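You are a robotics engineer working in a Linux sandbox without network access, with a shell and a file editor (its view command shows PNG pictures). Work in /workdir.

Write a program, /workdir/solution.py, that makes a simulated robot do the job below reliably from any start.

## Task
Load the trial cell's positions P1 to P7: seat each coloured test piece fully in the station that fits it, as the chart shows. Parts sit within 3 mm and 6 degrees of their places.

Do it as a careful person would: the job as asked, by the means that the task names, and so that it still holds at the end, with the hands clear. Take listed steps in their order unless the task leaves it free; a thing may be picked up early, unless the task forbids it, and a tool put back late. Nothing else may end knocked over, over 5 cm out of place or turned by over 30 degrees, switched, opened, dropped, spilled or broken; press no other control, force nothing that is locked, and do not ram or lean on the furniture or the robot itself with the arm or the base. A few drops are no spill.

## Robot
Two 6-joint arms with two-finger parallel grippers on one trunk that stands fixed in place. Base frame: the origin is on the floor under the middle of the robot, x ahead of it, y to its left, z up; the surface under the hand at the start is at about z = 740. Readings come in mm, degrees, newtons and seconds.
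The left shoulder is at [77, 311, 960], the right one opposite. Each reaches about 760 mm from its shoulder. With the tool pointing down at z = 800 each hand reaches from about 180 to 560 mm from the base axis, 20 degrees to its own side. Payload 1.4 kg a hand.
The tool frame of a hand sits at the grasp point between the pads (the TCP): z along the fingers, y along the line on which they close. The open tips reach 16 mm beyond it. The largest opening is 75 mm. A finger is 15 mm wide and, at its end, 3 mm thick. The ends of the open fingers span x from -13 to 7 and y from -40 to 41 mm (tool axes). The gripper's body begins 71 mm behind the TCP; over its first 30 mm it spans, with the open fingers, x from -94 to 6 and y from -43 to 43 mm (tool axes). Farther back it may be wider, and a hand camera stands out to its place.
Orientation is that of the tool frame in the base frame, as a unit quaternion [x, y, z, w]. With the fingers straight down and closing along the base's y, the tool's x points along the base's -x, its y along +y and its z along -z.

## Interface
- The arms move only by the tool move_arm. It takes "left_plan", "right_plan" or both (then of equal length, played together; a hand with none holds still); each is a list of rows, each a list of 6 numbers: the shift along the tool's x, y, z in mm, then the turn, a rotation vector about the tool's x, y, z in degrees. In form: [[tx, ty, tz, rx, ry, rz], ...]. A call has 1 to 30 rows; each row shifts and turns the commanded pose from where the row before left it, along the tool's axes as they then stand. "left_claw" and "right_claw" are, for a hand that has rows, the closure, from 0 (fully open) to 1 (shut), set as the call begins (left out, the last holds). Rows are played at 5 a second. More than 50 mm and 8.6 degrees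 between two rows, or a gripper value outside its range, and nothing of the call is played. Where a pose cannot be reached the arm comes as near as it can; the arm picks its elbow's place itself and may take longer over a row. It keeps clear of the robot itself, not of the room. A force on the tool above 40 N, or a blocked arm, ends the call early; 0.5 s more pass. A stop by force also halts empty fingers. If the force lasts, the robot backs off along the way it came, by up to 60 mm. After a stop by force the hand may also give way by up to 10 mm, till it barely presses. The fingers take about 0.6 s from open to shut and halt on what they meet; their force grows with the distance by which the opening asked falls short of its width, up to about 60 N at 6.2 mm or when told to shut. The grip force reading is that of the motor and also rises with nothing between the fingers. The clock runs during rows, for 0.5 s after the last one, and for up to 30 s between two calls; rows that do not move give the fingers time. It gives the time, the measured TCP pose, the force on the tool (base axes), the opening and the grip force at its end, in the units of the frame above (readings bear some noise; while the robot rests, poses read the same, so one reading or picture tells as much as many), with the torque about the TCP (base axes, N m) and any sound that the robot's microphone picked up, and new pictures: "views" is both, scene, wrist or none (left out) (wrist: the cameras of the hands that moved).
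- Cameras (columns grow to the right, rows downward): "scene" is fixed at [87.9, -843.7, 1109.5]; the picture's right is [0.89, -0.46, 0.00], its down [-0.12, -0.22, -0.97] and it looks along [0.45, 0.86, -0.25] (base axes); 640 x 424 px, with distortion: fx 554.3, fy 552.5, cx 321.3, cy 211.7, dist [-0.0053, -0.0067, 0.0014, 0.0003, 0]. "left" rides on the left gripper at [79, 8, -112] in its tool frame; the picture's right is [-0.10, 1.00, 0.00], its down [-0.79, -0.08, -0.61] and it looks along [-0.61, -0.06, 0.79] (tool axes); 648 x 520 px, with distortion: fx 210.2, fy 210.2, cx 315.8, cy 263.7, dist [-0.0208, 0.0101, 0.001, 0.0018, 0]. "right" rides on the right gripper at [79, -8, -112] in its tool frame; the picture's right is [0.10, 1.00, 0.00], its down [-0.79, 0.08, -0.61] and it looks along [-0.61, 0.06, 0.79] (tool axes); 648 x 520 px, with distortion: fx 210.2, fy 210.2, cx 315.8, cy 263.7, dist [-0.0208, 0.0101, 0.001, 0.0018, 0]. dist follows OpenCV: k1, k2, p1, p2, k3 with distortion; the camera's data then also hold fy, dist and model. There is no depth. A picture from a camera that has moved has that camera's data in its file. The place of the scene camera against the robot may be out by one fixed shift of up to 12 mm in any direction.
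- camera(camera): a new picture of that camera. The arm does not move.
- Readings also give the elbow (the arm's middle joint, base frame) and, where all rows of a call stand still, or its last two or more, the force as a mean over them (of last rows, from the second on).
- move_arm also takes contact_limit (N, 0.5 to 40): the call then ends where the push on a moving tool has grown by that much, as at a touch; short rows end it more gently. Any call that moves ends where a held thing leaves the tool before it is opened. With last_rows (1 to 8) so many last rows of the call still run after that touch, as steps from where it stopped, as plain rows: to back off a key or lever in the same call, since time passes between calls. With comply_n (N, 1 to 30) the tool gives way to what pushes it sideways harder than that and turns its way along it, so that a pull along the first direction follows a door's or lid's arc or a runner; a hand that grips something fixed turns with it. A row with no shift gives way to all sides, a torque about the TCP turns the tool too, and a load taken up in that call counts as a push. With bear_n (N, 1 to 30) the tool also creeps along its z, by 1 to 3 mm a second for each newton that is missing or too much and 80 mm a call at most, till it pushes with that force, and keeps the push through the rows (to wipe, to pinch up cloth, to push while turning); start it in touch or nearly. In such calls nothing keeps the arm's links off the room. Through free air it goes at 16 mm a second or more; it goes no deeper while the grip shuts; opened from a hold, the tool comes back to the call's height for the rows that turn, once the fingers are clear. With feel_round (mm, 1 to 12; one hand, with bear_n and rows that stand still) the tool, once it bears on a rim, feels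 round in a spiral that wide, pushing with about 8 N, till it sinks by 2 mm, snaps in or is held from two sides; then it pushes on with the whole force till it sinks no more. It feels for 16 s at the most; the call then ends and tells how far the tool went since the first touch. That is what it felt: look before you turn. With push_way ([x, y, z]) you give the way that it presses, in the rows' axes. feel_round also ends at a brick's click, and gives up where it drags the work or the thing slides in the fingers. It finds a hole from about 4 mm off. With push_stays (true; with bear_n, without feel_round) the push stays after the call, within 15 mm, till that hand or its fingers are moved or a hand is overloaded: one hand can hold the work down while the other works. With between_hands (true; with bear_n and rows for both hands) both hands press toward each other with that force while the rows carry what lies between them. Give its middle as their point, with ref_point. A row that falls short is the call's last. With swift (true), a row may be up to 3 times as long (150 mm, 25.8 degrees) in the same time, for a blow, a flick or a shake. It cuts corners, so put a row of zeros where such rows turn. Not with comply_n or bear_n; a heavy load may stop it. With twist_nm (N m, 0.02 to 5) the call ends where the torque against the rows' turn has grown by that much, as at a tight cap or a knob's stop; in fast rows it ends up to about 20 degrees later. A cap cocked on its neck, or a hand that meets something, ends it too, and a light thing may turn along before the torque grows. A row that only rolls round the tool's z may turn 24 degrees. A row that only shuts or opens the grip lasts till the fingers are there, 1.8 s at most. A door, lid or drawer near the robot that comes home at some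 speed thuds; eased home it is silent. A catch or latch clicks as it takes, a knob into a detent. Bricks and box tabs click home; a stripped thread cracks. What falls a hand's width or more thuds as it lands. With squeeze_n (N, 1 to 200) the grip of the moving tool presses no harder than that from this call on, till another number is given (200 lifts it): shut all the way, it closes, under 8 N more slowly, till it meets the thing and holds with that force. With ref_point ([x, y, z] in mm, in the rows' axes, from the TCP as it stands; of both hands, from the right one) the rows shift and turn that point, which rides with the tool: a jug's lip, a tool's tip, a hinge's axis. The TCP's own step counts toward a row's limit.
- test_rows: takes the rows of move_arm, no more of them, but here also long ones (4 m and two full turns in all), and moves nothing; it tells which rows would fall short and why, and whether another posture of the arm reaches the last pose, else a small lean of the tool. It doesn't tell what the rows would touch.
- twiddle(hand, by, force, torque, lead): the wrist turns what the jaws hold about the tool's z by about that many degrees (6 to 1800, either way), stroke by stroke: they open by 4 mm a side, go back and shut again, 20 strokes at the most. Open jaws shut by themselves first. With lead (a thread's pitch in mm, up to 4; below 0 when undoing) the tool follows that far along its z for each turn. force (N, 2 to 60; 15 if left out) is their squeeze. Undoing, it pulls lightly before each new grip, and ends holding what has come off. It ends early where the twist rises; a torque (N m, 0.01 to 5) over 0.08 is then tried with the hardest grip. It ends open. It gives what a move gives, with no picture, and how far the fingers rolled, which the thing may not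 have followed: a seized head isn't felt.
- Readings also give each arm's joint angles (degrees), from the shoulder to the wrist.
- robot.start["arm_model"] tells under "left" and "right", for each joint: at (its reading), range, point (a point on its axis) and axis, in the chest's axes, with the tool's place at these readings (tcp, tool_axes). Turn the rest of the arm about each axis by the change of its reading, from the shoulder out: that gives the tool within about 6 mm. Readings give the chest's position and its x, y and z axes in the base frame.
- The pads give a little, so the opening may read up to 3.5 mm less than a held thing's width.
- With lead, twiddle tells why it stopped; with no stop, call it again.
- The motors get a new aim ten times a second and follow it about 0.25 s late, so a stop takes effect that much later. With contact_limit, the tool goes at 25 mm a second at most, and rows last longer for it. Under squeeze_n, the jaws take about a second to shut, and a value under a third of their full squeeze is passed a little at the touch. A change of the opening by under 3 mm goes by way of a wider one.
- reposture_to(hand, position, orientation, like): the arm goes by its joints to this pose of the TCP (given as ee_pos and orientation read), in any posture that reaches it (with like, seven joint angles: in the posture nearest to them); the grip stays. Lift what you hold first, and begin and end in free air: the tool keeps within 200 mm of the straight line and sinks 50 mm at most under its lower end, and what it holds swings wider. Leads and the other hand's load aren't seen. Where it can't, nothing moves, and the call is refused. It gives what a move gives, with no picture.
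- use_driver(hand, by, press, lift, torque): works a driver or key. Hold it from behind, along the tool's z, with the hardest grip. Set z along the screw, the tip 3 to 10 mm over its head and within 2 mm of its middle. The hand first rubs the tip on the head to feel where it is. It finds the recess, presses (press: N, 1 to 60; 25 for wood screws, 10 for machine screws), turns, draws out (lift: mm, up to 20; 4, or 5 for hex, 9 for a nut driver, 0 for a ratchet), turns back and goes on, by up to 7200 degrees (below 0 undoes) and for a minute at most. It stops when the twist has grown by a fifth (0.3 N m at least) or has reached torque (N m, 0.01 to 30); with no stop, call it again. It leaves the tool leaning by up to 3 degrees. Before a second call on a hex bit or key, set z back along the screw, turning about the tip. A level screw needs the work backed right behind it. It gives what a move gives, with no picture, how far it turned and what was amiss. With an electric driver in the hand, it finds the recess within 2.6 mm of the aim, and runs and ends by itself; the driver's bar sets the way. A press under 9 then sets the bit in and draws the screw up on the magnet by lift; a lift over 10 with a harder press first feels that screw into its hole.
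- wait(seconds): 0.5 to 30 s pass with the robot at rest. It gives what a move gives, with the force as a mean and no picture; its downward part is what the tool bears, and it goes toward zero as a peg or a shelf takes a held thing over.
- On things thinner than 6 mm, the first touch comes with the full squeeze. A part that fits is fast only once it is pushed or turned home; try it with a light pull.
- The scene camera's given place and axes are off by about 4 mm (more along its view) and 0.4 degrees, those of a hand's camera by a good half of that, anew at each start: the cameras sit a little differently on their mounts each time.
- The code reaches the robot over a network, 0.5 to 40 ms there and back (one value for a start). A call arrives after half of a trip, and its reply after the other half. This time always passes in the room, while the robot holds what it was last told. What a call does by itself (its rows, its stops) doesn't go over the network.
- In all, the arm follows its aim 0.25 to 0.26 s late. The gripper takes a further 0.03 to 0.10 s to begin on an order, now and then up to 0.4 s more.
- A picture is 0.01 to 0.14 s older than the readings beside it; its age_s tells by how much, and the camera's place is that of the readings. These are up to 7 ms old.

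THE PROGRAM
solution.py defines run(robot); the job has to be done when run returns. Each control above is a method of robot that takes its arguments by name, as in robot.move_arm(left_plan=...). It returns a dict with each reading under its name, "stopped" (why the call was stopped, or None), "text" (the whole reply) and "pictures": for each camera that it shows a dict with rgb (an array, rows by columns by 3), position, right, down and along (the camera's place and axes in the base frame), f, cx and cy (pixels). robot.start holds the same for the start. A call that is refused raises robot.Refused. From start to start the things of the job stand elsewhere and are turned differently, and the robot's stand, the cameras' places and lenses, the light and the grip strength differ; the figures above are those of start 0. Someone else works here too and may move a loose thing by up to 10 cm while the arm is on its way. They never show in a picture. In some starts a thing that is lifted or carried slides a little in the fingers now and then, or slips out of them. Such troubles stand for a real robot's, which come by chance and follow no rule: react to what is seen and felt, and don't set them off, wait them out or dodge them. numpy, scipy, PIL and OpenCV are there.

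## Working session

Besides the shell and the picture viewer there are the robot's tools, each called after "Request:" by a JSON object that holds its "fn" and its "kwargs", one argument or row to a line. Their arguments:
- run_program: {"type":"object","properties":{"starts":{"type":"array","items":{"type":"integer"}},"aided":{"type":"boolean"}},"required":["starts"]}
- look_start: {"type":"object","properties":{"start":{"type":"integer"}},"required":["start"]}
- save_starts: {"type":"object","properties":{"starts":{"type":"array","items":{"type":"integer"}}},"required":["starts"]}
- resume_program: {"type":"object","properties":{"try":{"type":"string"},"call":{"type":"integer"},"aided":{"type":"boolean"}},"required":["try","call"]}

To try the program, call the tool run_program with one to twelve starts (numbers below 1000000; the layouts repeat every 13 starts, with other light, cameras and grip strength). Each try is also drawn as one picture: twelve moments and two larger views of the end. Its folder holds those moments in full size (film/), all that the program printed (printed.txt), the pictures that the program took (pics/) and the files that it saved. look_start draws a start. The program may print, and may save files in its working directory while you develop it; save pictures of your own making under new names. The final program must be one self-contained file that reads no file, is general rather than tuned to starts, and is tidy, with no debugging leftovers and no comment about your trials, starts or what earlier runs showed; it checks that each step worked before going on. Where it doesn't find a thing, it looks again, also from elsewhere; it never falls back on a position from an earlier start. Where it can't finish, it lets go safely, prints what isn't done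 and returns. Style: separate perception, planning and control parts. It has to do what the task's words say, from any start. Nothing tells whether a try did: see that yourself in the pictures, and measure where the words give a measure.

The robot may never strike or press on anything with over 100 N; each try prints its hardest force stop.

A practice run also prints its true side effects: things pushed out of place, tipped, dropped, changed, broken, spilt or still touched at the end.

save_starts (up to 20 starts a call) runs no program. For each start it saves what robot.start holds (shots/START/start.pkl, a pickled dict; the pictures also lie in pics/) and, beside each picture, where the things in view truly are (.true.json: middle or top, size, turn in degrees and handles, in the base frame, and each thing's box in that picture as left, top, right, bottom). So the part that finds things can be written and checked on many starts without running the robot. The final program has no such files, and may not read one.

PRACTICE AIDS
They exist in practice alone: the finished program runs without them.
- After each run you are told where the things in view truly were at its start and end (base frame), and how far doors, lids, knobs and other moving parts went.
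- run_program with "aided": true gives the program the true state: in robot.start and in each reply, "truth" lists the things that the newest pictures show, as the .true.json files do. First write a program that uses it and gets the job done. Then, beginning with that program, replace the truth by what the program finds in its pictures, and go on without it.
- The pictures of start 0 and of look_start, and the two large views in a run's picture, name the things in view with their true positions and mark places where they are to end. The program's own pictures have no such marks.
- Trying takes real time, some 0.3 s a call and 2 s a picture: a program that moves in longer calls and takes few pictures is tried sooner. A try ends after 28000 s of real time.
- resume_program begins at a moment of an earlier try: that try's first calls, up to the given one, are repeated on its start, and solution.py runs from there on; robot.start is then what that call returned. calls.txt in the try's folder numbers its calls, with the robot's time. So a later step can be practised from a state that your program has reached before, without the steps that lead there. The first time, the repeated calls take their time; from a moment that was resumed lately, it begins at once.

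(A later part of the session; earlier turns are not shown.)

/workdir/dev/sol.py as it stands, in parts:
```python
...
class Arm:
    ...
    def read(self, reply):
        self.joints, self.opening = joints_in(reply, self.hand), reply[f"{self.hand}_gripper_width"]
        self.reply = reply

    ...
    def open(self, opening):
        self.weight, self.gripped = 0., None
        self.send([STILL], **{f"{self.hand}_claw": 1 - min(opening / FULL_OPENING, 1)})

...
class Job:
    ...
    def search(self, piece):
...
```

```bash
cd /workdir; cat runs/014_start7/log.txt | cut -c1-170
```

```text
   0.0 mount [ 1.  -0.6 -3.6 -0.1  0.1 -0. ] 0.92
   0.0 mount [-1.4  0.8  2.8 -0.  -0.1  0.1] 0.93
   0.0 v1 l q0.69 n2045 [-102.1  -36.2  -29.8    1.3    4.1   -5.9] 
   0.0 v2 r q0.85 n1270 [ 5.6 -5.  -4.7  0.9  1.1  3.8] 
  14.3 v3 l q0.85 n2180 [ 4.2 -3.8  5.5  0.6 -0.7 -0.3] 
  21.6 v4 l q0.79 n2391 [ 2.3 -2.5  1.  -0.4  0.1  0.2] 
  29.6 v5 l q0.75 n1546 [-1.   0.3 -0.  -0.2 -0.   0.3] 
  41.4 v6 r q0.86 n2236 [-2.8 -3.9  7.3  1.   0.8  0. ] 
  48.5 v7 r q0.86 n1976 [ 1.6 -2.7  2.2  0.3 -0.3 -0.3] 
  56.8 v8 r q0.83 n2407 [ 0.4  2.6  0.2 -0.1  0.1 -0.2] 
  56.8 cell [515.8 -96.2 738.1  -0.1   1.1   0.7] L [-0.4  0.8  1.4 -2.7 -0.1 -0.7 -0.2  0.3  0.5] R [ 1.7  0.9  1.2 -4.2  2.6 -0.8 -0.3  0.3  0.5]
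  56.8    blue block [ 519.6 -386.7  752.7] 0.93 1.5
  56.8    green bush [ 673.1 -391.8  744.7] 0.84 2.0
  56.8    white link [ 405.1 -208.1  740.1] 0.92 1.5
  56.8    red slug [483.9 355.3 752.3] 0.89 1.3
  56.8    yellow plug [531.  208.3 753.1] 0.91 1.9
  56.8    orange shaft [396.7 276.  742.4] 0.80 1.4
  56.8    purple key [649.3 191.7 746.6] 0.78 1.9
  56.8 PLAN red slug left lean 15 w34 c0.5 [-28.2 451.5  35.6] -> None
  67.0 v9 l q0.63 n544 [-0.2 -1.   3.8  0.  -0.5 -0.5] 
  67.0   spot orange shaft 0.76 [-115.   375.3    2.8    0.    -0.1  127.6]
  67.0   spot red slug 0.95 [-24.4 454.3  15.3   0.3  -0.   -1. ]
  69.6 v10 l q0.84 n301 [ 0.6 -0.4 -0.4 -0.2 -0.3  0.3] 
  69.6   track red slug 0.87 [-26.2 453.   13.6   0.3  -0.2  -0.7] T[486.0, 353.0, 767.0] y-164.0 t0
  69.6   pick red slug h30 [ 5.6  1.6  3.1 -0.3 -0.4 -0.1]
  71.7 v11 l q0.74 n323 [-3.2  0.2  1.   0.4 -0.  -0. ] 
  71.7   track red slug 0.86 [-25.  455.7  14.    0.2  -0.1  -0.3] T[486.0, 353.0, 767.0] y-164.0 t0
  71.7   pick red slug h30 [-2.1 -0.4  3.8 -0.7  0.6 -0.8]
  81.5 v12 l q0.86 n226 [ 1.5 -0.9 -1.  -0.2 -0.1  0.1] 
  81.5   track red slug 0.87 [-25.9 453.5  13.9   0.2  -0.1  -2.3] T[486.0, 353.0, 767.0] y-164.0 t0
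  81.5   pick red slug h0 [ 3.8 -1.1 -0.1 -1.   0.3  2.2]
  84.6 v13 l q0.85 n226 [-1.5  0.4 -0.1  0.1  0.  -0.1] 
  84.6   track red slug 0.86 [-25.9 455.3  14.9   0.2  -0.1  -3. ] T[486.0, 353.0, 767.0] y-164.0 t0
  84.6   pick red slug h0 [-1.1  0.6 -1.  -0.2  0.9  2.3]
  86.1 GRIP red slug 33.0 want 34 at [ 2.2 -1.  20.5]
  88.5 v14 l q0.69 n357 [-1.9  1.1  1.6  0.2  0.2 -0.2] 
  88.5   held q0.78 chg [ 0.  -0.1  0.1  0.  -0.2 -0. ]  [-24.5 456.5  76.7] T[486.0, 354.0, 828.0] y-164.0 t1
  92.7 v15 l q0.87 n1578 [ 0.6  2.   0.6 -0.1 -0.2 -0.1] 
  92.7   held q0.76 chg [ 1.9 -0.  -2.3 -0.3 -1.8  0.2] SLID [  3.3 162.7  92. ] T[515.0, 63.0, 845.0] y152.0 t2
  95.5 v16 l q0.88 n1726 [0.2 1.6 0.6 0.1 0.  0.1] 
  95.5   held q0.76 chg [ 0.2  0.   0.2 -0.1  0.   0. ]  [  0.4 161.6  91. ] T[512.0, 61.0, 844.0] y167.0 t1
 100.8 v17 l q0.85 n1648 [ 0.9  1.  -0.3  0.   0.1 -0.1] 
 100.8   held q0.73 chg [ 0.1  0.1 -0.  -0.1  0.1  0. ]  [  6.6 159.1  70.5] T[518.0, 59.0, 823.0] y167.0 t1
 100.8   line_up [ 1.3 -3.  19.3 -0.1 -0.1 -0.1] F [-3.0, 2.2, -1.9]
 110.4 v18 l q0.87 n1641 [-1.1  0.7 -0.4 -0.1 -0.1  0.1] 
 110.4   held q0.71 chg [ 0.1  0.1  0.2 -0.   0.   0. ]  [  7.3 162.5  74.4] T[519.0, 62.0, 827.0] y167.0 t1
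 110.4   line_up [ 0.9  1.6 23.2  1.2 -0.1  0.1] F [1.7, -1.2, -1.7]
 115.8 v19 l q0.85 n1607 [ 1.5  0.3 -0.1  0.1  0.  -0.1] 
 115.8   held q0.73 chg [ 0.2  0.1  0.4  0.   0.  -0. ]  [  5.  159.6  64.6] T[517.0, 59.0, 818.0] y167.0 t1
 115.8   line_up [ 1.3 -3.4 13.5 -0.3 -0.3 -0.2] F [1.9, -0.7, -1.3]
 119.8 v20 l q0.86 n1567 [-0.3  0.1 -0.4 -0.  -0.   0.1] 
 119.8   held q0.71 chg [ 0.1  0.1  0.5  0.  -0.1  0. ]  [  4.7 163.6  64.8] T[516.0, 63.0, 818.0] y167.0 t0
 119.8   line_up [ 0.9  1.2 13.6  0.9 -0.4 -0. ] F [5.4, -2.7, -1.1]
 121.0 v21 l q0.86 n1578 [-0.3  0.  -0.2  0.  -0.   0.1] 
 121.0   held q0.73 chg [ 0.1  0.1  0.5  0.  -0.  -0. ]  [  4.2 162.6  64.9] T[516.0, 62.0, 818.0] y167.0 t0
 121.0   line_up [ 0.3 -0.  13.7  0.5 -0.2 -0.1] F [-2.4, 1.1, -3.1]
 125.0   lowered [ 1.5 -0.9  3.7  0.4 -0.6 -0.1] F [-3.1, 0.8, 0.6]
 127.8   pressed [-1.4 -1.1 16.5  0.4  0.1 -0.2] F [-5.9, 2.5, -2.8]
 130.6   pressed [0.5 2.8 4.6 0.7 0.7 0. ] F [2.3, -1.1, -1.5]
 133.3   pressed [-0.3  2.  -1.2  0.6  0.4 -0.1] F [-2.7, 1.9, 0.7]
 136.1   pressed [-0.3  1.2 -0.7  0.4 -0.1 -0.1] F [-6.7, 3.3, 1.0]
 136.1 v22 l q0.85 n1200 [ 0.2 -0.8 -0.8  0.2  0.   0.1] 
 136.1   held q0.79 chg [-1.4  0.   1.1  0.7  5.3 -0.3] SLID [  0.7 164.7  33.7] T[512.0, 65.0, 787.0] y167.0 t2
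 136.1   inside [-2.   0.1 -0.3  0.9  5.1  0.1] F [-6.7, 3.3, 1.0]
 141.0 v23 l q0.85 n1623 [-0.6  1.4 -0.7 -0.  -0.   0.1] 
 141.0   STATION red slug q0.89 n100 [ 0.9 -0.5 -1.3  0.8  1.2  0.1] T[512.0, 65.0, 787.0] y167.0 t0
 141.0 PLAN blue block right lean 45 w28 c2.0 [  -1.1 -289.5   34.8] -> None
 154.0 v24 r q0.74 n314 [-0.8  0.4 -2.3 -0.1  0.2 -0.3] 
 154.0   spot blue block 0.90 [  -0.6 -292.3   14.4    0.3   -0.1   36.1]
 157.2 v25 r q0.66 n306 [-0.2 -0.1 -0.9 -0.2 -0.1 -0.3] 
 157.2   track blue block 0.98 [  -0.6 -292.5   14.3    0.6   -0.    36.1] T[511.0, -392.0, 767.0] y-53.0 t0
 157.2   pick blue block h30 [ 1.6  0.6  4.  -0.3 -0.4 -0. ]
 161.8 v26 r q0.69 n321 [ 0.7 -0.6 -0.4 -0.3  0.1  0. ] 
 161.8   track blue block 0.89 [  -1.5 -292.5   14.8    0.6    0.1   36.3] T[511.0, -392.0, 767.0] y-53.0 t0
 161.8   pick blue block h0 [ 0.7 -0.   1.3 -0.4 -0.2 -0.4]
 162.9 GRIP blue block 27.4 want 28 at [14.9 -0.5 16.1]
 165.3 v27 r q0.82 n275 [-0.7  0.5 -1.6 -0.1  0.1 -0.2] 
 165.3   held q0.87 chg [ 0.1  0.1 -0.1  0.   0.  -0.1]  [   6.  -292.9   77.4] T[517.0, -392.0, 831.0] y-53.0 t1
 171.3 v28 r q0.88 n665 [ 0.3  1.5  2.  -0.2 -0.   0.4] 
 171.3   held q0.85 chg [ 0.1  0.1 -0.2  0.1  0.3 -0. ]  [ 97.9 109.4 154.6] T[609.0, 9.0, 907.0] y30.0 t2
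 177.1 v29 r q0.84 n673 [ 0.6  0.5  0.6 -0.   0.1  0.2] 
 177.1   held q0.81 chg [ 0.   0.1 -0.1  0.   0.3 -0. ]  [103.8 114.3 129.9] T[615.0, 14.0, 882.0] y31.0 t4
 177.1   line_up [ 4.5 -0.  28.9  0.4 -0.2 -0. ] F [1.2, 0.8, -2.2]
 182.4 v30 r q0.85 n734 [ 0.6  1.   0.8 -0.   0.1  0.2] 
 182.4   held q0.77 chg [-0.4  0.1  0.1  0.   0.2  0. ]  [ 98.9 111.1 118.7] T[609.0, 10.0, 871.0] y30.0 t2
 182.4   line_up [ 0.1 -0.5 17.7 -0.1 -0.  -0.1] F [-5.8, -3.2, -3.1]
 186.1   lowered [ 0.2 -0.7  1.9 -0.1 -0.2 -0.1] F [1.0, 0.4, 1.3]
 188.8   pressed [ 0.1  1.3 16.1 -0.1 -0.2 -0.2] F [1.8, 1.5, -0.2]
 191.6   pressed [ 0.7  0.2  9.  -0.1 -0.2 -0.1] F [-3.6, -1.6, -1.4]
 194.3   pressed [ 0.5 -2.3  0.4 -0.3  0.2 -0.1] F [-0.3, 0.0, -0.2]
 197.1   pressed [ 1.1  0.8  0.3 -0.2 -0.3 -0.2] F [-4.1, -2.4, 3.1]
 197.1 v31 r q0.86 n740 [1.3 0.4 0.3 0.2 0.1 0.1] 
 197.1   held q0.71 chg [-0.1  0.1 -0.1  0.   0.4  0. ]  [ 97.2 110.7  84.8] T[608.0, 10.0, 837.0] y30.0 t1
 197.1   inside [ 1.3  0.1  0.8 -0.1 -0.3 -0.2] F [-4.1, -2.4, 3.1]
 201.5 v32 r q0.85 n765 [-1.   0.5  1.   0.1 -0.1  0.2] 
 201.5   STATION blue block q0.88 n92 [ 0.4 -0.3  0.2 -0.3 -1.2 -0.4] T[608.0, 10.0, 837.0] y30.0 t0
 201.5 PLAN green bush right lean 40 w34 c1.0 [ 151.3 -298.1   16.1] -> None
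 208.3 v33 r q0.75 n294 [-0.3  0.6 -0.3  0.2  0.1 -0.2] 
 208.3   spot green bush 0.87 [ 153.9 -297.9    9.5    0.2   -0.1   19.9]
 211.2 v34 r q0.69 n254 [-1.4 -0.4 -0.1  0.   0.1  0. ] 
 211.2   track green bush 0.92 [ 154.1 -298.     9.9    0.3   -0.    18.5] T[666.0, -398.0, 762.0] y66.0 t0
 211.2   pick green bush h39 [ 1.   1.2  1.6  0.3 -0.3  2. ]
 215.2 v35 r q0.67 n165 [-1.5  0.3 -0.2  0.  -0.1  0.1] 
 215.2   track green bush 0.88 [ 153.9 -298.1    9.4    0.4    0.1   21. ] T[666.0, -398.0, 762.0] y66.0 t0
 215.2   pick green bush h0 [ 0.1  0.5 -1.1  0.6 -0.4 -1.8]
 216.4 GRIP green bush 33.1 want 34 at [ 2.4 -0.5  5.2]
 218.6 v36 r q0.78 n293 [-1.5  0.8  0.3  0.2 -0.1 -0.1] 
 218.6   held q0.83 chg [ 0.1  0.1 -0.1  0.2  0.3 -0.2]  [ 154.5 -297.7   68.9] T[666.0, -398.0, 821.0] y66.0 t0
 224.6 v37 r q0.85 n1270 [-0.3 -0.  -0.6  0.1 -0.   0.1] 
 224.6   held q0.75 chg [ 0.   0.1 -0.1  0.2  0.3 -0.2]  [  1.8  53.7 108.8] T[514.0, -46.0, 861.0] y107.0 t1
 229.9 v38 r q0.84 n1178 [ 0.5  0.4 -0.5  0.1  0.1  0.1] 
 229.9   held q0.77 chg [ 0.   0.1 -0.1  0.2  0.3 -0.2]  [ 3.6 55.3 89.8] T[516.0, -44.0, 842.0] y107.0 t2
 229.9   line_up [ 0.6 -1.3 13.3 -0.  -0.2 -0.1] F [-0.3, -1.2, -0.7]
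 235.0 v39 r q0.83 n1167 [ 0.9  0.5 -0.3  0.1  0.1  0.1] 
 235.0   held q0.78 chg [ 0.1  0.1 -0.1  0.2  0.2 -0.1]  [ 3.2 56.5 90.2] T[516.0, -43.0, 842.0] y107.0 t2
 235.0   line_up [ 0.1 -0.1 13.7  0.3 -0.1  0.2] F [-1.2, -1.5, -1.5]
 237.4   lowered [-0.5 -0.8 -2.4  0.1  0.3  0.1] F [-2.4, -2.1, 1.2]
 240.1   pressed [-0.7 -1.6 18.3 -0.2  0.4 -0. ] F [-0.6, -1.1, -1.7]
 242.9   pressed [-1.6 -0.4  7.  -0.4  0.2  0. ] F [1.4, 0.8, -0.4]
 245.6   pressed [-1.   0.1  0.3 -0.2  0.1 -0.3] F [0.1, -0.5, 3.1]
 248.4   pressed [-0.4 -1.   0.3 -0.1 -0.1 -0.5] F [-3.9, -1.8, 7.0]
 248.4 v40 r q0.74 n1068 [ 0.3  1.  -0.8  0.3  0.   0.1] 
 248.4   held q0.80 chg [ 0.1  0.1 -0.3  0.1  0.  -0.1]  [-0.2 54.9 46.2] T[512.0, -45.0, 798.0] y107.0 t1
 248.4   inside [-0.2 -0.1  0.3  0.2 -0.5 -0.4] F [-3.9, -1.8, 7.0]
 252.5 v41 r q0.77 n1466 [-0.6  0.2 -0.5  0.1 -0.1  0.2] 
 252.5   STATION green bush q0.82 n168 [-0.5 -0.6  0.5  0.9 -1.3 -0.2] T[512.0, -45.0, 798.0] y106.0 t0
 252.5 PLAN yellow plug left lean 35 w26 c1.1 [ 17.3 304.4  32.5] -> None
 264.2 v42 l q0.75 n1164 [ 0.3 -0.8 -1.9  0.2 -0.3 -0. ] 
 264.2   spot yellow plug 0.86 [ 20.6 305.1  15.3   0.1   0.   -6.7]
 266.3 v43 l q0.72 n1055 [ 1.7  0.1 -1.7  0.1 -0.1  0.1] 
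 266.3   track yellow plug 0.85 [ 20.9 304.9  14.9   0.1   0.1  -6.9] T[532.0, 205.0, 768.0] y-66.0 t0
 266.3   pick yellow plug h35 [-1.7 -0.6 -0.8  0.1  0.1  0.1]
 269.8 v44 l q0.65 n818 [ 2.6  0.4 -1.6  0.3 -0.2 -0.1] 
 269.8   track yellow plug 0.81 [ 21.1 304.9  15.8   0.1   0.2  -6. ] T[532.0, 205.0, 768.0] y-66.0 t0
 269.8   pick yellow plug h0 [-0.4 -1.1 -0.2  0.3  0.  -0.7]
 271.1 GRIP yellow plug 25.4 want 26 at [ 8.   1.  14.7]
 273.5 v45 l q0.75 n1289 [ 0.7  1.  -0.2 -0.4 -0.3 -0.1] 
 273.5   held q0.81 chg [ 0.   0.   0.  -0.   0.1  0. ]  [ 19.8 304.5  73.8] T[531.0, 205.0, 828.0] y-67.0 t0
 278.1 v46 l q0.86 n1245 [-0.1 -0.1  1.3 -0.3 -0.1 -0.1] 
 278.1   held q0.64 chg [ 0.   0.  -0.2  0.1  0.3 -0. ]  [ 66.7   3.4 149.4] T[578.0, -96.0, 902.0] y-90.0 t23
 284.0 v47 l q0.83 n1144 [ 0.4 -0.1  0.3 -0.1 -0.1 -0. ] 
 284.0   held q0.66 chg [-0.1  0.  -0.2  0.1 -0.  -0. ]  [ 77.5  -2.5 136. ] T[588.0, -102.0, 888.0] y-90.0 t24
 284.0   line_up [-0.2  1.  19.4 -0.2 -0.   0. ] F [0.1, 0.4, -1.4]
 288.3 v48 l q0.85 n1133 [-1.   0.6  0.  -0.2 -0.2 -0. ] 
 288.3   held q0.70 chg [-0.1  0.  -0.2  0.1  0.2 -0. ]  [ 79.1  -1.1 137.7] T[590.0, -100.0, 890.0] y-90.0 t25
 288.3   line_up [ 1.5 -0.9 20.4 -0.5 -0.5  0.5] F [0.7, -1.7, -1.4]
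 294.3 v49 l q0.85 n1134 [-0.1  0.   0.3 -0.1 -0.  -0.1] 
 294.3   held q0.64 chg [-0.   0.  -0.3  0.1  0.1 -0. ]  [ 77.8  -3.2 137.7] T[588.0, -102.0, 890.0] y-90.0 t24
 294.3   line_up [-0.8  0.8 20.9 -0.2  0.  -0. ] F [-3.0, 2.4, -2.2]
 300.6 v50 l q0.86 n1124 [ 0.5 -0.   0.1 -0.1 -0.1 -0. ] 
 300.6   held q0.71 chg [-0.   0.  -0.2  0.1  0.2 -0. ]  [ 78.3  -2.8 138.7] T[589.0, -102.0, 891.0] y-90.0 t25
 300.6   line_up [-0.3  0.2 21.7 -0.3 -0.1  0.1] F [1.5, -1.9, -1.8]
 303.5   lowered [-1.9  1.   0.5 -0.3 -0.1 -0. ] F [-3.4, 4.4, -0.5]
 306.3   pressed [ 0.3  0.  15.6 -0.3  0.   0.2] F [3.1, -2.7, -0.5]
 309.0   pressed [ 0.1 -0.6  2.4 -0.1 -0.5  0.3] F [7.8, -6.8, 0.5]
 311.7   pressed [-0.2 -1.1 -0.1 -0.4  0.3  0.1] F [-1.9, -0.6, 1.5]
 314.5   pressed [-1.8 -0.1 -0.3  0.  -0.6 -0.1] F [1.8, -4.0, 4.3]
 314.5 v51 l q0.78 n1214 [-0.7 -0.5 -0.3 -0.1 -0.2  0.1] 
 314.5   held q0.57 chg [-0.1  0.1 -0.1  0.   0.2 -0. ]  [84.3 -1.2 99.3] T[595.0, -100.0, 851.0] y-90.0 t23
 314.5   inside [-0.9 -1.4 -0.1  0.1 -0.6  0.1] F [1.8, -4.0, 4.3]
 319.7 v52 l q0.84 n1307 [ 0.6 -0.3  0.1 -0.1 -0.1 -0. ] 
 319.7   STATION yellow plug q0.57 n101 [-1.1 -1.  -1.3  2.5 -1.3  0.1] T[594.0, -100.0, 851.0] y-90.0 t22
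 332.4 v53 r q0.87 n1914 [-1.   1.7  1.1  0.   0.1  0.2] 
 332.4   STATION yellow plug q0.85 n101 [ 0.1 -0.5 -0.7  0.4 -0.3 -0.3] T[594.0, -100.0, 851.0] y-90.0 t22
 332.4 PLAN orange shaft left lean 25 w30 c5.1 [-118.7  380.1   20. ] -> None
 342.9 v54 l q0.68 n411 [-0.1 -1.5 -0.9 -0.1 -0.3 -0.1] 
 342.9   spot orange shaft 0.79 [-115.   373.1    2.     0.1   -0.1  128.2]
 345.4 v55 l q0.68 n280 [-0.3 -1.7 -0.9 -0.2 -0.3 -0.3] 
 345.4   track orange shaft 0.83 [-114.3  373.2    2.5    0.2   -0.1  128. ] T[397.0, 275.0, 755.0] y128.0 t0
 345.4   pick orange shaft h22 [ 2.4  1.6  2.5 -0.  -0.6  0.2]
 349.4 v56 l q0.76 n113 [-0.6 -0.7 -0.3 -0.  -0.3 -0.2] 
 349.4   track orange shaft 0.76 [-114.6  373.9    3.3    0.3   -0.2  127.9] T[397.0, 275.0, 755.0] y128.0 t0
 349.4   pick orange shaft h0 [ 0.2  0.1  0.6 -0.6 -0.1  0.1]
 351.0 GRIP orange shaft 29.3 want 30 at [ 2.3 -0.1 18.7]
 353.6 v57 l q0.67 n251 [-1.1 -1.2  0.8 -0.2 -0.3 -0.6] 
 353.6   held q0.80 chg [-0.1 -0.  -0.5 -0.  -0.1  0.1]  [-115.1  374.8   60.3] T[396.0, 275.0, 812.0] y128.0 t0
 361.5 v58 l q0.85 n1105 [-0.7 -0.3 -0.1  0.1 -0.1  0. ] 
 361.5   held q0.81 chg [ 0.1  0.1 -0.3 -0.1  0.1  0. ]  [  4.5 -52.7  95.5] T[515.0, -152.0, 848.0] y111.0 t46
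 367.0 v59 l q0.81 n1018 [ 0.7 -1.1 -0.7  0.2  0.  -0. ] 
 367.0   held q0.74 chg [ 0.   0.  -0.3 -0.1  0.2 -0. ]  [  2.1 -57.7  68.9] T[513.0, -157.0, 822.0] y110.0 t46
 367.0   line_up [-0.1  0.4 13.7  0.6  0.1  0.3] F [0.0, -0.2, -2.6]
 369.1   lowered [ 0.4 -0.9 -0.7  0.5  0.2  0.2] F [-5.5, 8.9, 0.5]
 371.8   pressed [ 0.5 -4.2 11.5 -0.6  0.2 -0.5] F [-0.2, 1.6, -2.1]
 374.7   pressed [ 0.2 -0.1  2.4 -0.9 -0.1 -0.6] F [1.5, -2.3, -0.8]
 377.4   pressed [ 1.  -2.2 -0.3 -0.3 -0.2 -0.4] F [1.8, -1.8, 1.6]
 380.2   pressed [ 2.2 -0.  -1.1  0.9  0.2  0.4] F [1.1, -2.9, 4.0]
 382.9   pressed [ 3.1 -2.9 -1.   0.8 -0.3 -0.3] F [-3.2, 5.4, 4.6]
 382.9 v60 l q0.78 n929 [-1.1  0.8 -0.6 -0.  -0.3  0.1] 
 382.9   held q0.73 chg [ 0.1  0.1 -0.4 -0.1  0.   0.1]  [  1.1 -56.8  34.1] T[512.0, -156.0, 787.0] y110.0 t46
 382.9   inside [ 2.1  0.5 -0.2  0.9 -0.4 -0.1] F [-3.2, 5.4, 4.6]
 386.9 v61 l q0.71 n1161 [ 0.1 -0.6 -0.9  0.1 -0.  -0. ] 
 386.9   STATION orange shaft q0.91 n149 [-0.7 -1.1  1.3  0.8  1.1  0.7] T[512.0, -156.0, 787.0] y110.0 t45
 386.9 PLAN purple key left lean 35 w44 c10.2 [137.7 286.9  25.3] -> [-220.   80.   12.]
 394.4 v62 l q0.55 n407 [-1.6  2.7  1.1  0.4 -0.1  0.7] UNREG
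 394.4   spot purple key 0.95 [140.6 285.3  11.6  -0.2  -0.1  87.1]
 396.7 v63 l q0.72 n368 [ 1.4 -0.6 -0.  -0.  -0.2 -0. ] 
 396.7   track purple key 0.95 [139.5 286.7  10.7  -0.2  -0.1  87.3] T[651.0, 186.0, 764.0] y-93.0 t0
 396.7   pick purple key h34 [-1.8 -1.7 -4.1 -0.2  1.   0.1]
 407.6 v64 l q0.64 n212 [ 0.4  0.8  1.1 -0.2 -0.2  0.1] 
 407.6   track purple key 0.81 [139.3 287.   11.9  -0.1  -0.2  86.5] T[651.0, 186.0, 764.0] y-93.0 t0
 407.6   pick purple key h0 [-3.5  0.1 -6.5  0.1  0.7  0.7]
 412.7 v65 l q0.63 n214 [ 0.3  0.6  1.1 -0.1 -0.2  0.1] 
 412.7   track purple key 0.79 [139.3 287.1  12.   -0.   -0.1  86.7] T[651.0, 186.0, 764.0] y-93.0 t0
 412.7   pick purple key h0 [-1.4  0.1 -4.8  0.2  0.1  0.3]
 416.9 v66 l q0.63 n215 [-0.2  0.3  1.  -0.2 -0.2  0.1] 
 416.9   track purple key 0.80 [139.3 287.1  12.    0.1  -0.2  86.9] T[651.0, 186.0, 764.0] y-93.0 t0
 416.9   pick purple key h0 [-1.3  0.1 -3.9  0.2  0.1  0.1]
 418.6 GRIP purple key 43.5 want 44 at [ 3.3 -0.   9.8]
 420.7 v67 l q0.78 n462 [-0.2  0.4  0.9 -0.2 -0.2  0. ] 
 420.7   held q0.79 chg [-1.2  0.   1.2  0.   2.5 -0.1] SLID [144.1 285.8  73.6] T[654.0, 186.0, 826.0] y-93.0 t1
 428.6 v68 l q0.72 n1131 [-2.3  0.2 -1.   0.4 -0.  -0.2] 
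 428.6   held q0.89 chg [ 0.1 -0.1 -0.2  0.  -0.2 -0.1]  [-216.1   80.5   67.5] T[295.0, -17.0, 820.0] y-180.0 t3
 434.7 v69 l q0.68 n1014 [-1.4  0.8 -0.5  0.2 -0.1 -0.2] 
 434.7   held q0.82 chg [ 0.1 -0.  -0.1  0.  -0.1 -0.1]  [-214.7   74.7   24.2] T[297.0, -23.0, 777.0] y180.0 t4
 434.7   line_up [ 1.2 -0.9 12.2 -0.2  0.   0.1] F [-0.5, 0.2, -2.0]
 437.2   lowered [ 1.2 -0.7 -0.4 -0.1 -0.   0.1] F [-2.7, 1.9, 1.8]
 439.9   pressed [-1.  -1.5 -0.5 -0.2  0.1  0. ] F [-0.8, 1.1, -1.1]
 444.2 v70 l q0.72 n1085 [-2.6  1.   0.1  0.3 -0.3 -0.3] 
 444.2   spot purple key 0.90 [-218.8   79.2   10.4   -0.    -0.    -0.9]
 444.2 PLAN purple key right lean 30 w44 c3.5 [-218.9   77.5   24.4] -> None
 456.9 v71 r q0.84 n497 [ 0.6 -0.9 -0.3  0.3  0.1  0.1] 
 456.9   spot purple key 0.95 [-220.    80.6   11.6    0.3    0.1   -0.3]
 460.0 v72 r q0.81 n394 [ 0.3 -0.1 -0.2  0.1  0.2  0.2] 
 460.0   track purple key 0.92 [-219.8   80.8   11.3    0.5    0.1   -0.2] T[292.0, -19.0, 764.0] y180.0 t0
 460.0   pick purple key h34 [ 0.8  0.4  2.3 -0.1  0.1 -0.3]
 462.4 v73 r q0.77 n306 [0.8 1.  0.1 0.1 0.2 0.2] 
 462.4   track purple key 0.77 [-219.6   80.8   11.2    0.5    0.2    0.5] T[292.0, -19.0, 764.0] y180.0 t0
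 462.4   pick purple key h0 [ 1.2  0.7  1.5  0.3 -0.4 -0.9]
 464.0 GRIP purple key 43.5 want 44 at [ 7.   1.3 13.9]
 466.6 v74 r q0.84 n449 [ 0.6 -0.1  0.3 -0.   0.2  0.1] 
 466.6   held q0.91 chg [-1.9 -0.1  1.9 -0.1  3.2  0.1] SLID [-218.3   83.    66.3] T[294.0, -19.0, 819.0] y180.0 t0
 474.2 v75 r q0.87 n1221 [-0.5 -0.2  0.6 -0.1 -0.1  0.1] 
 474.2   held q0.82 chg [-0.   0.3  0.  -0.1  0.   0. ]  [ 94.2 -85.2 116.8] T[603.0, -185.0, 870.0] y91.0 t15
 479.7 v76 r q0.83 n1102 [-0.1 -0.2  0.1 -0.1 -0.   0.1] 
 479.7   held q0.89 chg [-0.1  0.4  0.1 -0.1 -0.  -0. ]  [ 99.7 -95.1  99.8] T[608.0, -195.0, 853.0] y90.0 t15
 479.7   line_up [-1.8  0.4 15.6  0.1 -0.2  0.2] F [4.7, 1.4, 0.1]
 484.6 v77 r q0.83 n1102 [-0.5 -0.3  0.4 -0.1 -0.1  0.1] 
 484.6   held q0.88 chg [-0.2  0.4  0.2 -0.1 -0.   0. ]  [ 99.3 -95.9 100. ] T[608.0, -196.0, 853.0] y90.0 t16
 484.6   line_up [-0.9  0.  15.5 -0.  -0.3  0.1] F [-1.3, 0.4, -1.8]
 485.8 v78 r q0.83 n1102 [-0.3 -0.2  0.1 -0.1 -0.1  0.1] 
 485.8   held q0.87 chg [-0.1  0.3  0.1 -0.1 -0.   0. ]  [ 99.5 -96.7 100.4] T[608.0, -197.0, 854.0] y90.0 t16
 485.8   line_up [ 0.1  0.1 15.6  0.  -0.6 -0.1] F [0.6, 0.7, -1.1]
 488.2   lowered [-0.5  0.1  0.7  0.  -0.6 -0. ] F [-4.7, -1.4, -1.6]
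 490.9   pressed [-0.1  2.   8.5  0.6 -0.3 -0.2] F [-1.8, 0.5, -2.6]
 493.7   pressed [-1.5  1.9  0.1  0.4 -0.4 -0. ] F [-0.8, 0.1, -0.4]
 496.4   pressed [ 0.1  2.2 -0.2  0.9 -0.4  0.1] F [-2.2, 0.1, 1.0]
 496.4 v79 r q0.82 n1082 [-0.5 -0.2 -0.1  0.  -0.  -0.1] 
 496.4   held q0.83 chg [ 0.   0.3  0.  -0.1  0.1  0. ]  [  98.  -101.6   70.1] T[607.0, -201.0, 823.0] y90.0 t16
 496.4   inside [-0.2  2.3  0.1  0.9 -0.2 -0.1] F [-2.2, 0.1, 1.0]
 501.1 v80 r q0.85 n1181 [-0.5  0.1  0.5  0.  -0.   0.1] 
 501.1   STATION purple key q0.87 n92 [-1.2  1.4 -0.5  0.8 -0.7  0.7] T[608.0, -201.0, 823.0] y90.0 t16
 501.1 PLAN white link right lean 10 w24 c1.8 [-114.6 -111.8   17.3] -> None
 508.0 v81 r q0.85 n675 [ 0.2 -0.  -1.1  0.1 -0.1 -0.2] 
 508.0   spot white link 0.93 [-112.3 -111.1   -0.5    0.1   -0.1   28.2]
 510.5 v82 r q0.83 n474 [-0.1  0.  -0.9 -0.   0.  -0.1] 
 510.5   track white link 0.83 [-112.6 -111.1   -0.6    0.2   -0.2   28.1] T[400.0, -211.0, 751.0] y-152.0 t0
 510.5   pick white link h18 [ 1.4  1.8  1.  -0.1 -0.4  0.4]
 514.4 v83 r q0.81 n331 [-1.1 -0.1 -0.8 -0.1 -0.1  0.1] 
 514.4   track white link 0.82 [-113.1 -111.3   -0.2    0.3   -0.3   28.2] T[400.0, -211.0, 751.0] y-152.0 t0
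 514.4   pick white link h0 [ 1.1  1.7  0.6 -0.1 -0.7  0.3]
 515.5 GRIP white link 23.5 want 24 at [ 2.3 -0.9 18.1]
 517.8 v84 r q0.87 n625 [-0.1 -0.4 -1.1 -0.  -0.   0. ] 
 517.8   held q0.85 chg [-0.2 -0.   0.2 -0.1 -0.   0.2]  [-116.2 -111.4   52.9] T[396.0, -211.0, 804.0] y-152.0 t0
 522.2 v85 r q0.89 n1061 [-1.2  0.6 -0.3  0.3 -0.   0.1] 
 522.2   held q0.86 chg [-0.1 -0.   0.1 -0.1 -0.1  0.2]  [   1.1 -163.    89.1] T[514.0, -262.0, 840.0] y-130.0 t0
 527.6 v86 r q0.88 n918 [-1.2  0.3 -0.9  0.2 -0.   0.2] 
 527.6   held q0.85 chg [-0.1 -0.   0.1 -0.1 -0.1  0.2]  [   4.8 -163.5   67.4] T[517.0, -263.0, 819.0] y-130.0 t1
 527.6   line_up [ 1.5 -0.1 11.2 -0.2 -0.1  0. ] F [4.2, -0.1, -0.3]
 530.7 v87 r q0.88 n903 [-1.   0.5 -0.6  0.2 -0.1  0. ] 
 530.7   held q0.83 chg [-0.1 -0.   0.1 -0.1 -0.   0.2]  [   3.6 -164.5   67.5] T[516.0, -264.0, 819.0] y-130.0 t1
 530.7   line_up [-0.1  0.3 11.3 -0.2  0.3  0. ] F [2.4, 0.1, 0.0]
 534.7   lowered [ 0.2  0.1  0.4 -0.2  0.3  0. ] F [-4.4, -0.7, 1.7]
 537.4   pressed [-1.1  0.4  8.1 -0.   0.5  0. ] F [-3.4, 0.8, -0.9]
 540.2   pressed [-1.   1.   1.3  0.   0.4  0.1] F [4.1, -0.5, 2.0]
 542.9   pressed [-1.4  0.4  1.1 -0.1  0.1  0.1] F [-6.0, -0.3, 1.7]
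 542.9 v88 r q0.90 n697 [-1.2  0.6 -0.7  0.3  0.   0. ] 
 542.9   held q0.84 chg [ 0.  -0.   0.  -0.1 -0.3  0.2]  [  -0.8 -165.6   39.7] T[512.0, -265.0, 791.0] y-130.0 t0
 542.9   inside [-1.1  0.4  1.1 -0.2 -0.3  0.1] F [-6.0, -0.3, 1.7]
 547.1 v89 r q0.88 n1114 [-1.   0.5 -0.5  0.2 -0.1  0. ] 
 547.1   STATION white link q0.90 n175 [-0.8  0.4  0.9  0.2 -0.6  0.1] T[512.0, -265.0, 791.0] y-130.0 t0
```

View /workdir/runs/014_start7/film.png

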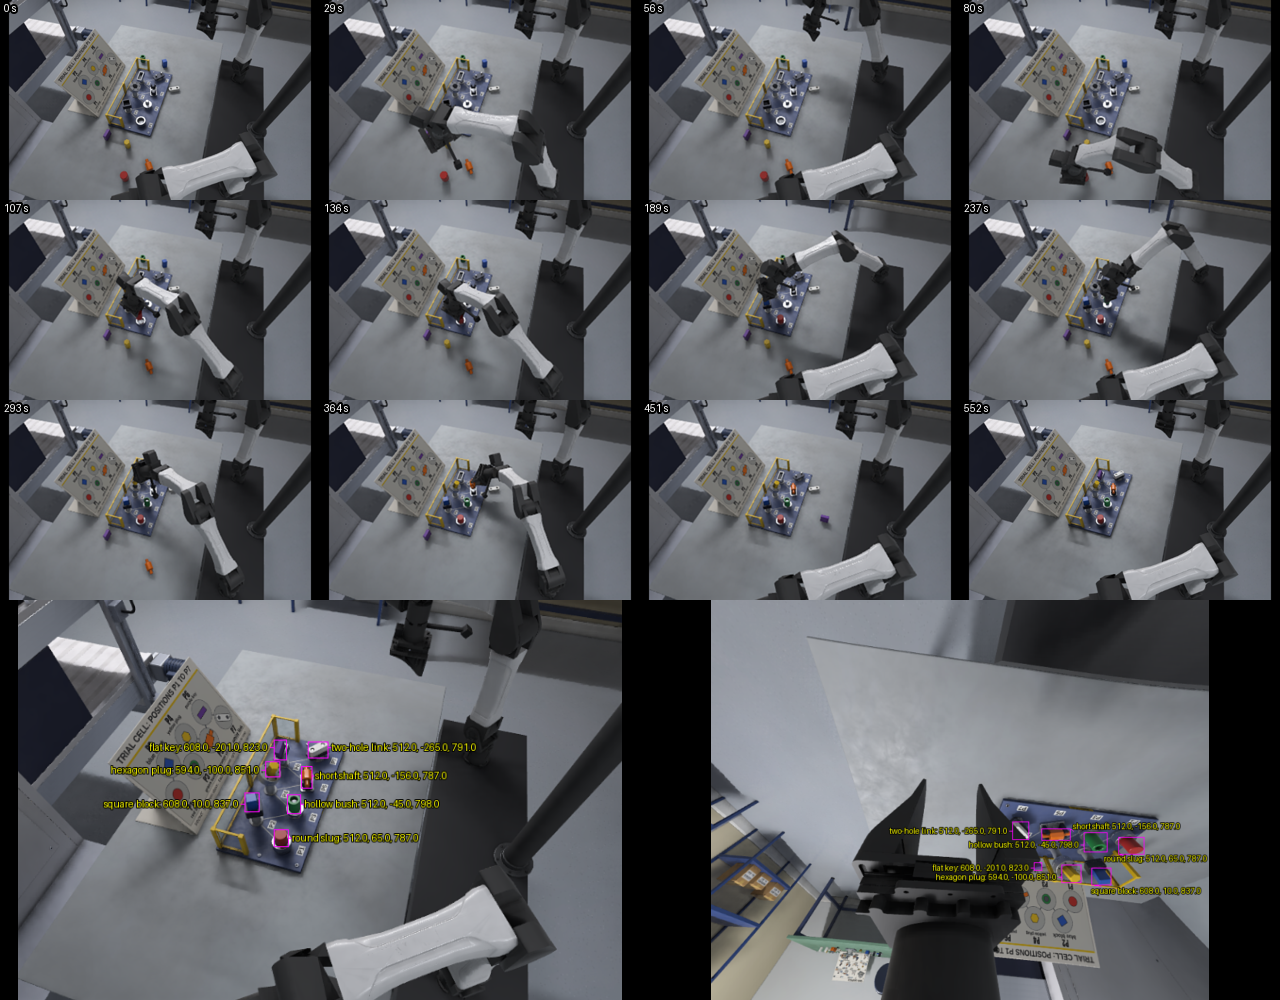

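```bash
cd /workdir
cat > dev/sm.py <<'E'
"""condensed log: python3 dev/sm.py 014 [start]"""
import sys,glob,re,numpy as np
def nums(l): return [float(x) for x in re.search(r'\[([^\]]*)\]',l).group(1).replace(',',' ').split()]
for d in sorted(glob.glob(f'/workdir/runs/{sys.argv[1]}_start{sys.argv[2] if len(sys.argv)>2 else "*"}')):
    print('==',d.split('/')[-1]);cur=''
    for l in open(d+'/log.txt'):
        w=l.split()
        if len(w)<2: continue
        k=w[1]
        if k=='PLAN':
            if cur: print(cur)
            cur=f"{float(w[0]):4.0f} {w[3]} {w[4][0]} l{w[6]} {w[7]} {w[8]}"+('' if l.strip().endswith('None') else ' RELAY')+' '
        elif k=='pick': cur+='p' if 'h0' in l else 'h'
        elif k=='GRIP': cur+=f' G{w[4]} '
        elif k=='held':
            if 'SLID' in l: cur+='[slid %s]'%' '.join('%.0f'%x for x in nums(l))
            elif float(w[2][1:])<.6: cur+='?'
        elif k=='line_up': cur+='u'
        elif k=='lowered': cur+=' L%.0f'%nums(l)[2]
        elif k=='pressed': cur+=' %.0f'%nums(l)[2]
        elif k=='inside': cur+=' in(%.1f %.1f %.1f) '%tuple(nums(l)[:3])
        elif k=='STATION': cur+=f' S{w[4]}(%.1f %.1f %.1f)'%tuple(nums(l)[:3])
        elif k in('MISHAP','STOP','NOTE'): cur+=f'\n   !!{l.strip()[:150]}\n     '
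        elif 'UNREG' in l: cur+='~'
    print(cur);print(open(d+'/printed.txt').read()[-300:] if glob.glob(d+'/printed.txt') else 'running')
E
python3 dev/sm.py 014; grep -n "" runs/014_start5/log.txt | sed -n '/PLAN white/,$p' | cut -c1-160 | head -70
```

```text
== 014_start5
~~
  57 slug l l35 w34 c1.1 hpp G32.6 u[slid -1 -0 -0 -0 2 0]uuu L-1 13 3 0 0 in(2.2 -0.7 0.5)  Sq0.87(1.1 -0.1 0.0)
 122 block r l55 w28 c2.9 h
   !!143.2 MISHAP the blue block is no longer where it was
     
 147 block r l55 w28 c3.2 h~p G27.1 uuuu L1 9 1 0 in(2.5 -0.2 0.6)  Sq0.77(0.8 -0.3 0.1)
 216 bush r l25 w34 c0.6 
 223 bush r l25 w34 c0.5 ~h~p G33.6 ?u?u?u?u?u L-2 12 -0 -0? in(0.3 0.1 -1.5)  Sq0.86(-0.6 -1.2 0.7)
 288 plug l l20 w26 c0.6 
 300 plug l l20 w26 c0.6 hp G25.5 [slid -0 0 -2 -0 -2 0]uu[slid -3 -0 2 0 4 -0]uuu L-2 8 0 -1 -1 -1[slid 1 0 -2 0 2 0] in(0.8 1.7 0.2)  Sq0.82(0.0 0.6 -0.7)
 372 shaft l l35 w30 c4.1 hp G29.3 uuuuuu L-6 5 -0 -0 in(0.2 0.2 0.3)  Sq0.86(-0.5 -0.7 0.8)
 449 key l l60 w44 c4.1 hp G43.6 uuuu L-0 2 1 in(-0.2 1.5 0.9)  Sq0.89(-0.9 1.1 0.5)
 515 link r l10 w24 c2.0 ~~h~p G23.4 ~uu L-2 5 2 2 in(-1.4 0.5 1.2)  Sq0.85(-1.8 0.2 2.9)
 564 link r l10 w24 c1.7 hp G23.2 uu L1 9 2 1 in(-1.8 0.0 1.4)  Sq0.83(-2.0 -0.2 3.0)
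 600 link r l10 w24 c1.7 hp G23.2 uuu L1 8 2 1 in(-1.8 -0.2 2.0)  Sq0.83(-1.8 -0.3 2.8)
 644 link r l10 w24 c1.7 hp G23.4 uu L1 9 2 1 2 in(-2.0 0.4 1.9)  Sq0.84(-1.8 0.1 2.6)
 690 link r l10 w24 c1.7 hp G23.3 uu L3 12 2 2 in(-1.7 -0.1 1.8)  Sq0.85(-1.5 -0.6 2.9)
 729 link r l10 w24 c1.7 hppp G23.1 uuuu L-4 5 1 1 in(-1.8 -0.1 1.8)  Sq0.86(-1.6 -0.5 2.5)
the blue block is no longer where it was
Not seated: ['white link']

== 014_start7
  57 slug l l15 w34 c0.5 hhpp G33.0 [slid 2 -0 -2 -0 -2 0]uuuuu L4 16 5 -1 -1[slid -1 0 1 1 5 -0] in(-2.0 0.1 -0.3)  Sq0.89(0.9 -0.5 -1.3)
 141 block r l45 w28 c2.0 hp G27.4 uu L2 16 9 0 0 in(1.3 0.1 0.8)  Sq0.88(0.4 -0.3 0.2)
 202 bush r l40 w34 c1.0 hp G33.1 uu L-2 18 7 0 0 in(-0.2 -0.1 0.3)  Sq0.82(-0.5 -0.6 0.5)
 252 plug l l35 w26 c1.1 hp G25.4 uuuu L0 16 2 -0 -0? in(-0.9 -1.4 -0.1)  Sq0.57(-1.1 -1.0 -1.3) Sq0.85(0.1 -0.5 -0.7)
 332 shaft l l25 w30 c5.1 hp G29.3 u L-1 12 2 -0 -1 -1 in(2.1 0.5 -0.2)  Sq0.91(-0.7 -1.1 1.3)
 387 key l l35 w44 c10.2 RELAY ~hppp G43.5 [slid -1 0 1 0 2 -0]u L-0 -0
 444 key r l30 w44 c3.5 hp G43.5 [slid -2 -0 2 -0 3 0]uuu L1 8 0 -0 in(-0.2 2.3 0.1)  Sq0.87(-1.2 1.4 -0.5)
 501 link r l10 w24 c1.8 hp G23.5 uu L0 8 1 1 in(-1.1 0.4 1.1)  Sq0.90(-0.8 0.4 0.9)
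Not seated: []

265: 515.2 PLAN white link right lean 10 w24 c2.0 [  -6.2 -448.9   16.4] -> None
266: 529.8 v85 r q0.00 n0 [0. 0. 0. 0. 0. 0.] UNREG
267: 529.8   spot white link 0.89 [  -2.8 -457.    -0.3   -0.2    0.1  108.3]
268: 532.0 v86 r q0.00 n0 [0. 0. 0. 0. 0. 0.] UNREG
269: 532.0   track white link 0.65 [  -2.5 -457.1    0.1   -0.3    0.1  108.2] T[507.0, -455.0, 751.0] y-72.0 t0
270: 532.0   pick white link h18 [-0.4  2.  -1.3  0.4  0.7  0.2]
271: 533.9 v87 r q0.00 n0 [0. 0. 0. 0. 0. 0.] UNREG
272: 533.9   track white link 0.66 [  -2.5 -457.7    0.3   -0.5    0.3  107.9] T[507.0, -455.0, 751.0] y-72.0 t0
273: 533.9   pick white link h0 [0.6 1.4 0.9 0.3 0.2 0.4]
274: 535.3 GRIP white link 23.4 want 24 at [-0.8 -1.  18.9]
275: 537.7 v88 r q0.00 n0 [0. 0. 0. 0. 0. 0.] UNREG
276: 537.7   held q0.60 chg [-0.3  0.2  0.1 -0.   0.1  0. ]  [  -0.4 -456.7   55.8] T[510.0, -456.0, 807.0] y-72.0 t0
277: 543.0 v89 r q0.77 n992 [-0.3  1.4 -0.   0.2  0.2 -0.1] 
278: 543.0   held q0.78 chg [ 0.4  0.  -0.7 -0.  -0.3  0.2]  [  -0.8 -165.3   87.4] T[512.0, -165.0, 839.0] y50.0 t0
279: 548.4 v90 r q0.77 n846 [-0.8  0.7 -0.2  0.2  0.1  0. ] 
280: 548.4   held q0.79 chg [ 0.5  0.1 -0.8 -0.  -0.4  0.2]  [   2.5 -164.2   66.7] T[515.0, -164.0, 818.0] y50.0 t1
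281: 548.4   line_up [-0.8  0.5 10.5  0.2  0.2 -0.1] F [-2.7, -1.0, -1.3]
282: 549.5 v91 r q0.76 n853 [-0.8  0.7 -0.3  0.2  0.1  0. ] 
283: 549.5   held q0.80 chg [ 0.5  0.1 -0.7 -0.  -0.4  0.2]  [   3.3 -164.    67.4] T[516.0, -163.0, 819.0] y50.0 t1
284: 549.5   line_up [-0.3  0.2 11.2  0.1  0.2 -0.1] F [-2.9, -1.0, -1.4]
285: 551.9   lowered [-1.3  0.1 -2.4  0.3  0.5 -0.2] F [-6.9, -2.8, -0.6]
286: 554.6   pressed [-0.8  1.4  4.8  0.1  0.4  0.2] F [-1.9, -0.3, -1.5]
287: 557.3   pressed [-1.4 -0.4  1.6  0.1  0.3  0.1] F [-2.9, 0.2, 0.6]
288: 560.1   pressed [-1.   0.5  1.8 -0.1  0.1 -0.1] F [-2.4, -0.7, 0.0]
289: 560.1 v92 r q0.77 n654 [-0.8  1.2 -0.   0.2  0.   0. ] 
290: 560.1   held q0.78 chg [ 0.4  0.  -0.5  0.  -0.2  0.2]  [  -1.  -165.7   39.8] T[511.0, -165.0, 791.0] y50.0 t0
291: 560.1   inside [-1.4  0.5  1.2 -0.1  0.2 -0.1] F [-2.4, -0.7, 0.0]
292: 564.3 v93 r q0.76 n1051 [-0.6  0.5 -0.4  0.2 -0.  -0. ] 
293: 564.3   STATION white link q0.85 n175 [-1.8  0.2  2.9  0.1 -0.1 -0.4] T[512.0, -165.0, 791.0] y50.0 t0
294: 564.3 PLAN white link right lean 10 w24 c1.7 [  -2.9 -168.5   59.1] -> None
295: 567.2 v94 r q0.80 n1051 [-0.7  0.8 -0.1  0.1 -0.   0.1] 
296: 567.2   track white link 0.84 [  -1.2 -166.2   41.5    0.2   -0.1   49.6] T[512.0, -165.0, 791.0] y50.0 t0
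297: 569.7 v95 r q0.81 n866 [-1.3  0.4  0.5  0.   0.   0.1] 
298: 569.7   track white link 0.84 [  -1.2 -166.2   41.1    0.2   -0.2   49.6] T[512.0, -165.0, 791.0] y50.0 t0
299: 569.7   pick white link h18 [ 0.2  2.1  2.8 -0.2  0.2  0.1]
300: 571.6 v96 r q0.81 n704 [-1.4  0.5  0.1  0.1  0.   0.2] 
301: 571.6   track white link 0.81 [  -1.2 -166.1   40.3    0.3   -0.2   49.8] T[512.0, -165.0, 791.0] y50.0 t0
302: 571.6   pick white link h0 [ 1.  -0.1  1.9 -0.2  0.3 -0.3]
303: 573.0 GRIP white link 23.2 want 24 at [ 1.   0.8 19.6]
304: 575.3 v97 r q0.74 n1015 [-0.7  0.5 -0.5  0.3 -0.1  0. ] 
305: 575.3   held q0.75 chg [-0.8 -0.1 -0.7  0.  -0.1 -0. ]  [   0.9 -165.8   93.4] T[513.0, -165.0, 845.0] y50.0 t0
306: 577.1 v98 r q0.73 n977 [-0.7  0.6 -0.3  0.2 -0.1  0.1] 
307: 577.1   held q0.77 chg [-0.8 -0.1 -0.7 -0.  -0.2 -0. ]  [   2.3 -166.7   86.5] T[515.0, -166.0, 838.0] y50.0 t0
308: 582.4 v99 r q0.75 n857 [-1.1  0.1 -0.6  0.1  0.1  0.1] 
309: 582.4   held q0.75 chg [-0.8 -0.1 -0.8 -0.1 -0.2  0. ]  [   4.7 -166.4   67.3] T[517.0, -166.0, 818.0] y50.0 t1
310: 582.4   line_up [-1.3 -2.5 11.1  0.   0.3 -0.1] F [-2.2, -0.5, -1.5]
311: 585.4 v100 r q0.75 n912 [-1.5 -0.1 -0.9  0.2 -0.1  0.2] 
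312: 585.4   held q0.78 chg [-0.8 -0.1 -0.7 -0.  -0.2 -0. ]  [   4.3 -163.2   69.3] T[517.0, -162.0, 820.0] y50.0 t1
313: 585.4   line_up [ 0.5  0.4 13.1  1.  -0.1  0.1] F [-3.1, -0.2, -1.4]
314: 587.9   lowered [ 1.3  1.1  1.1  0.9 -0.2  0.2] F [-7.2, -3.1, 1.3]
315: 590.6   pressed [-1.   0.5  9.1  0.6  0.4 -0.1] F [1.0, 1.3, -1.1]
316: 593.4   pressed [-0.9  0.6  1.6  0.6  0.2 -0. ] F [3.0, 0.4, 0.1]
317: 596.1   pressed [-0.3  1.   1.3  0.2 -0.1  0. ] F [-2.0, 0.6, 2.2]
318: 596.1 v101 r q0.75 n674 [-1.   0.8  0.4  0.1  0.1  0. ] 
319: 596.1   held q0.77 chg [-0.7 -0.1 -0.7  0.  -0.2  0.1]  [  -0.9 -166.4   40. ] T[512.0, -166.0, 791.0] y50.0 t0
320: 596.1   inside [-1.8  0.   1.4  0.2 -0.1 -0.3] F [-2.0, 0.6, 2.2]
321: 600.3 v102 r q0.77 n1077 [-0.8  0.3 -0.4  0.2 -0.   0. ] 
322: 600.3   STATION white link q0.83 n175 [-2.  -0.2  3.   0.1 -0.5 -0. ] T[512.0, -166.0, 791.0] y50.0 t0
323: 600.3 PLAN white link right lean 10 w24 c1.7 [  -2.8 -169.    59.1] -> None
324: 603.2 v103 r q0.82 n1033 [-0.6  0.6 -0.1  0.1  0.   0.1] 
325: 603.2   track white link 0.85 [  -0.9 -166.7   41.4    0.3   -0.4   49.9] T[512.0, -166.0, 791.0] y50.0 t0
326: 605.5 v104 r q0.80 n846 [-1.6  0.1  0.1  0.   0.   0.1] 
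327: 605.5   track white link 0.84 [  -1.1 -166.8   41.1    0.3   -0.3   49.9] T[512.0, -166.0, 791.0] y50.0 t0
328: 605.5   pick white link h18 [-0.6  0.9  1.9 -0.1  0.1  0.2]
329: 608.3 v105 r q0.80 n694 [-1.3  0.3 -0.4  0.1 -0.   0. ] 
330: 608.3   track white link 0.83 [  -1.  -166.6   40.4    0.3   -0.3   50.1] T[512.0, -166.0, 791.0] y50.0 t0
331: 608.3   pick white link h0 [ 1.3 -0.5  2.1 -0.6 -0.1 -0.1]
332: 609.4 GRIP white link 23.2 want 24 at [ 0.9  1.5 19.8]
333: 611.7 v106 r q0.78 n1021 [-0.5  0.5 -0.6  0.2 -0.   0. ] 
334: 611.7   held q0.75 chg [-0.2 -0.1  0.1 -0.   0.   0.1]  [  -0.5 -166.2   93.1] T[512.0, -165.0, 844.0] y50.0 t1
```

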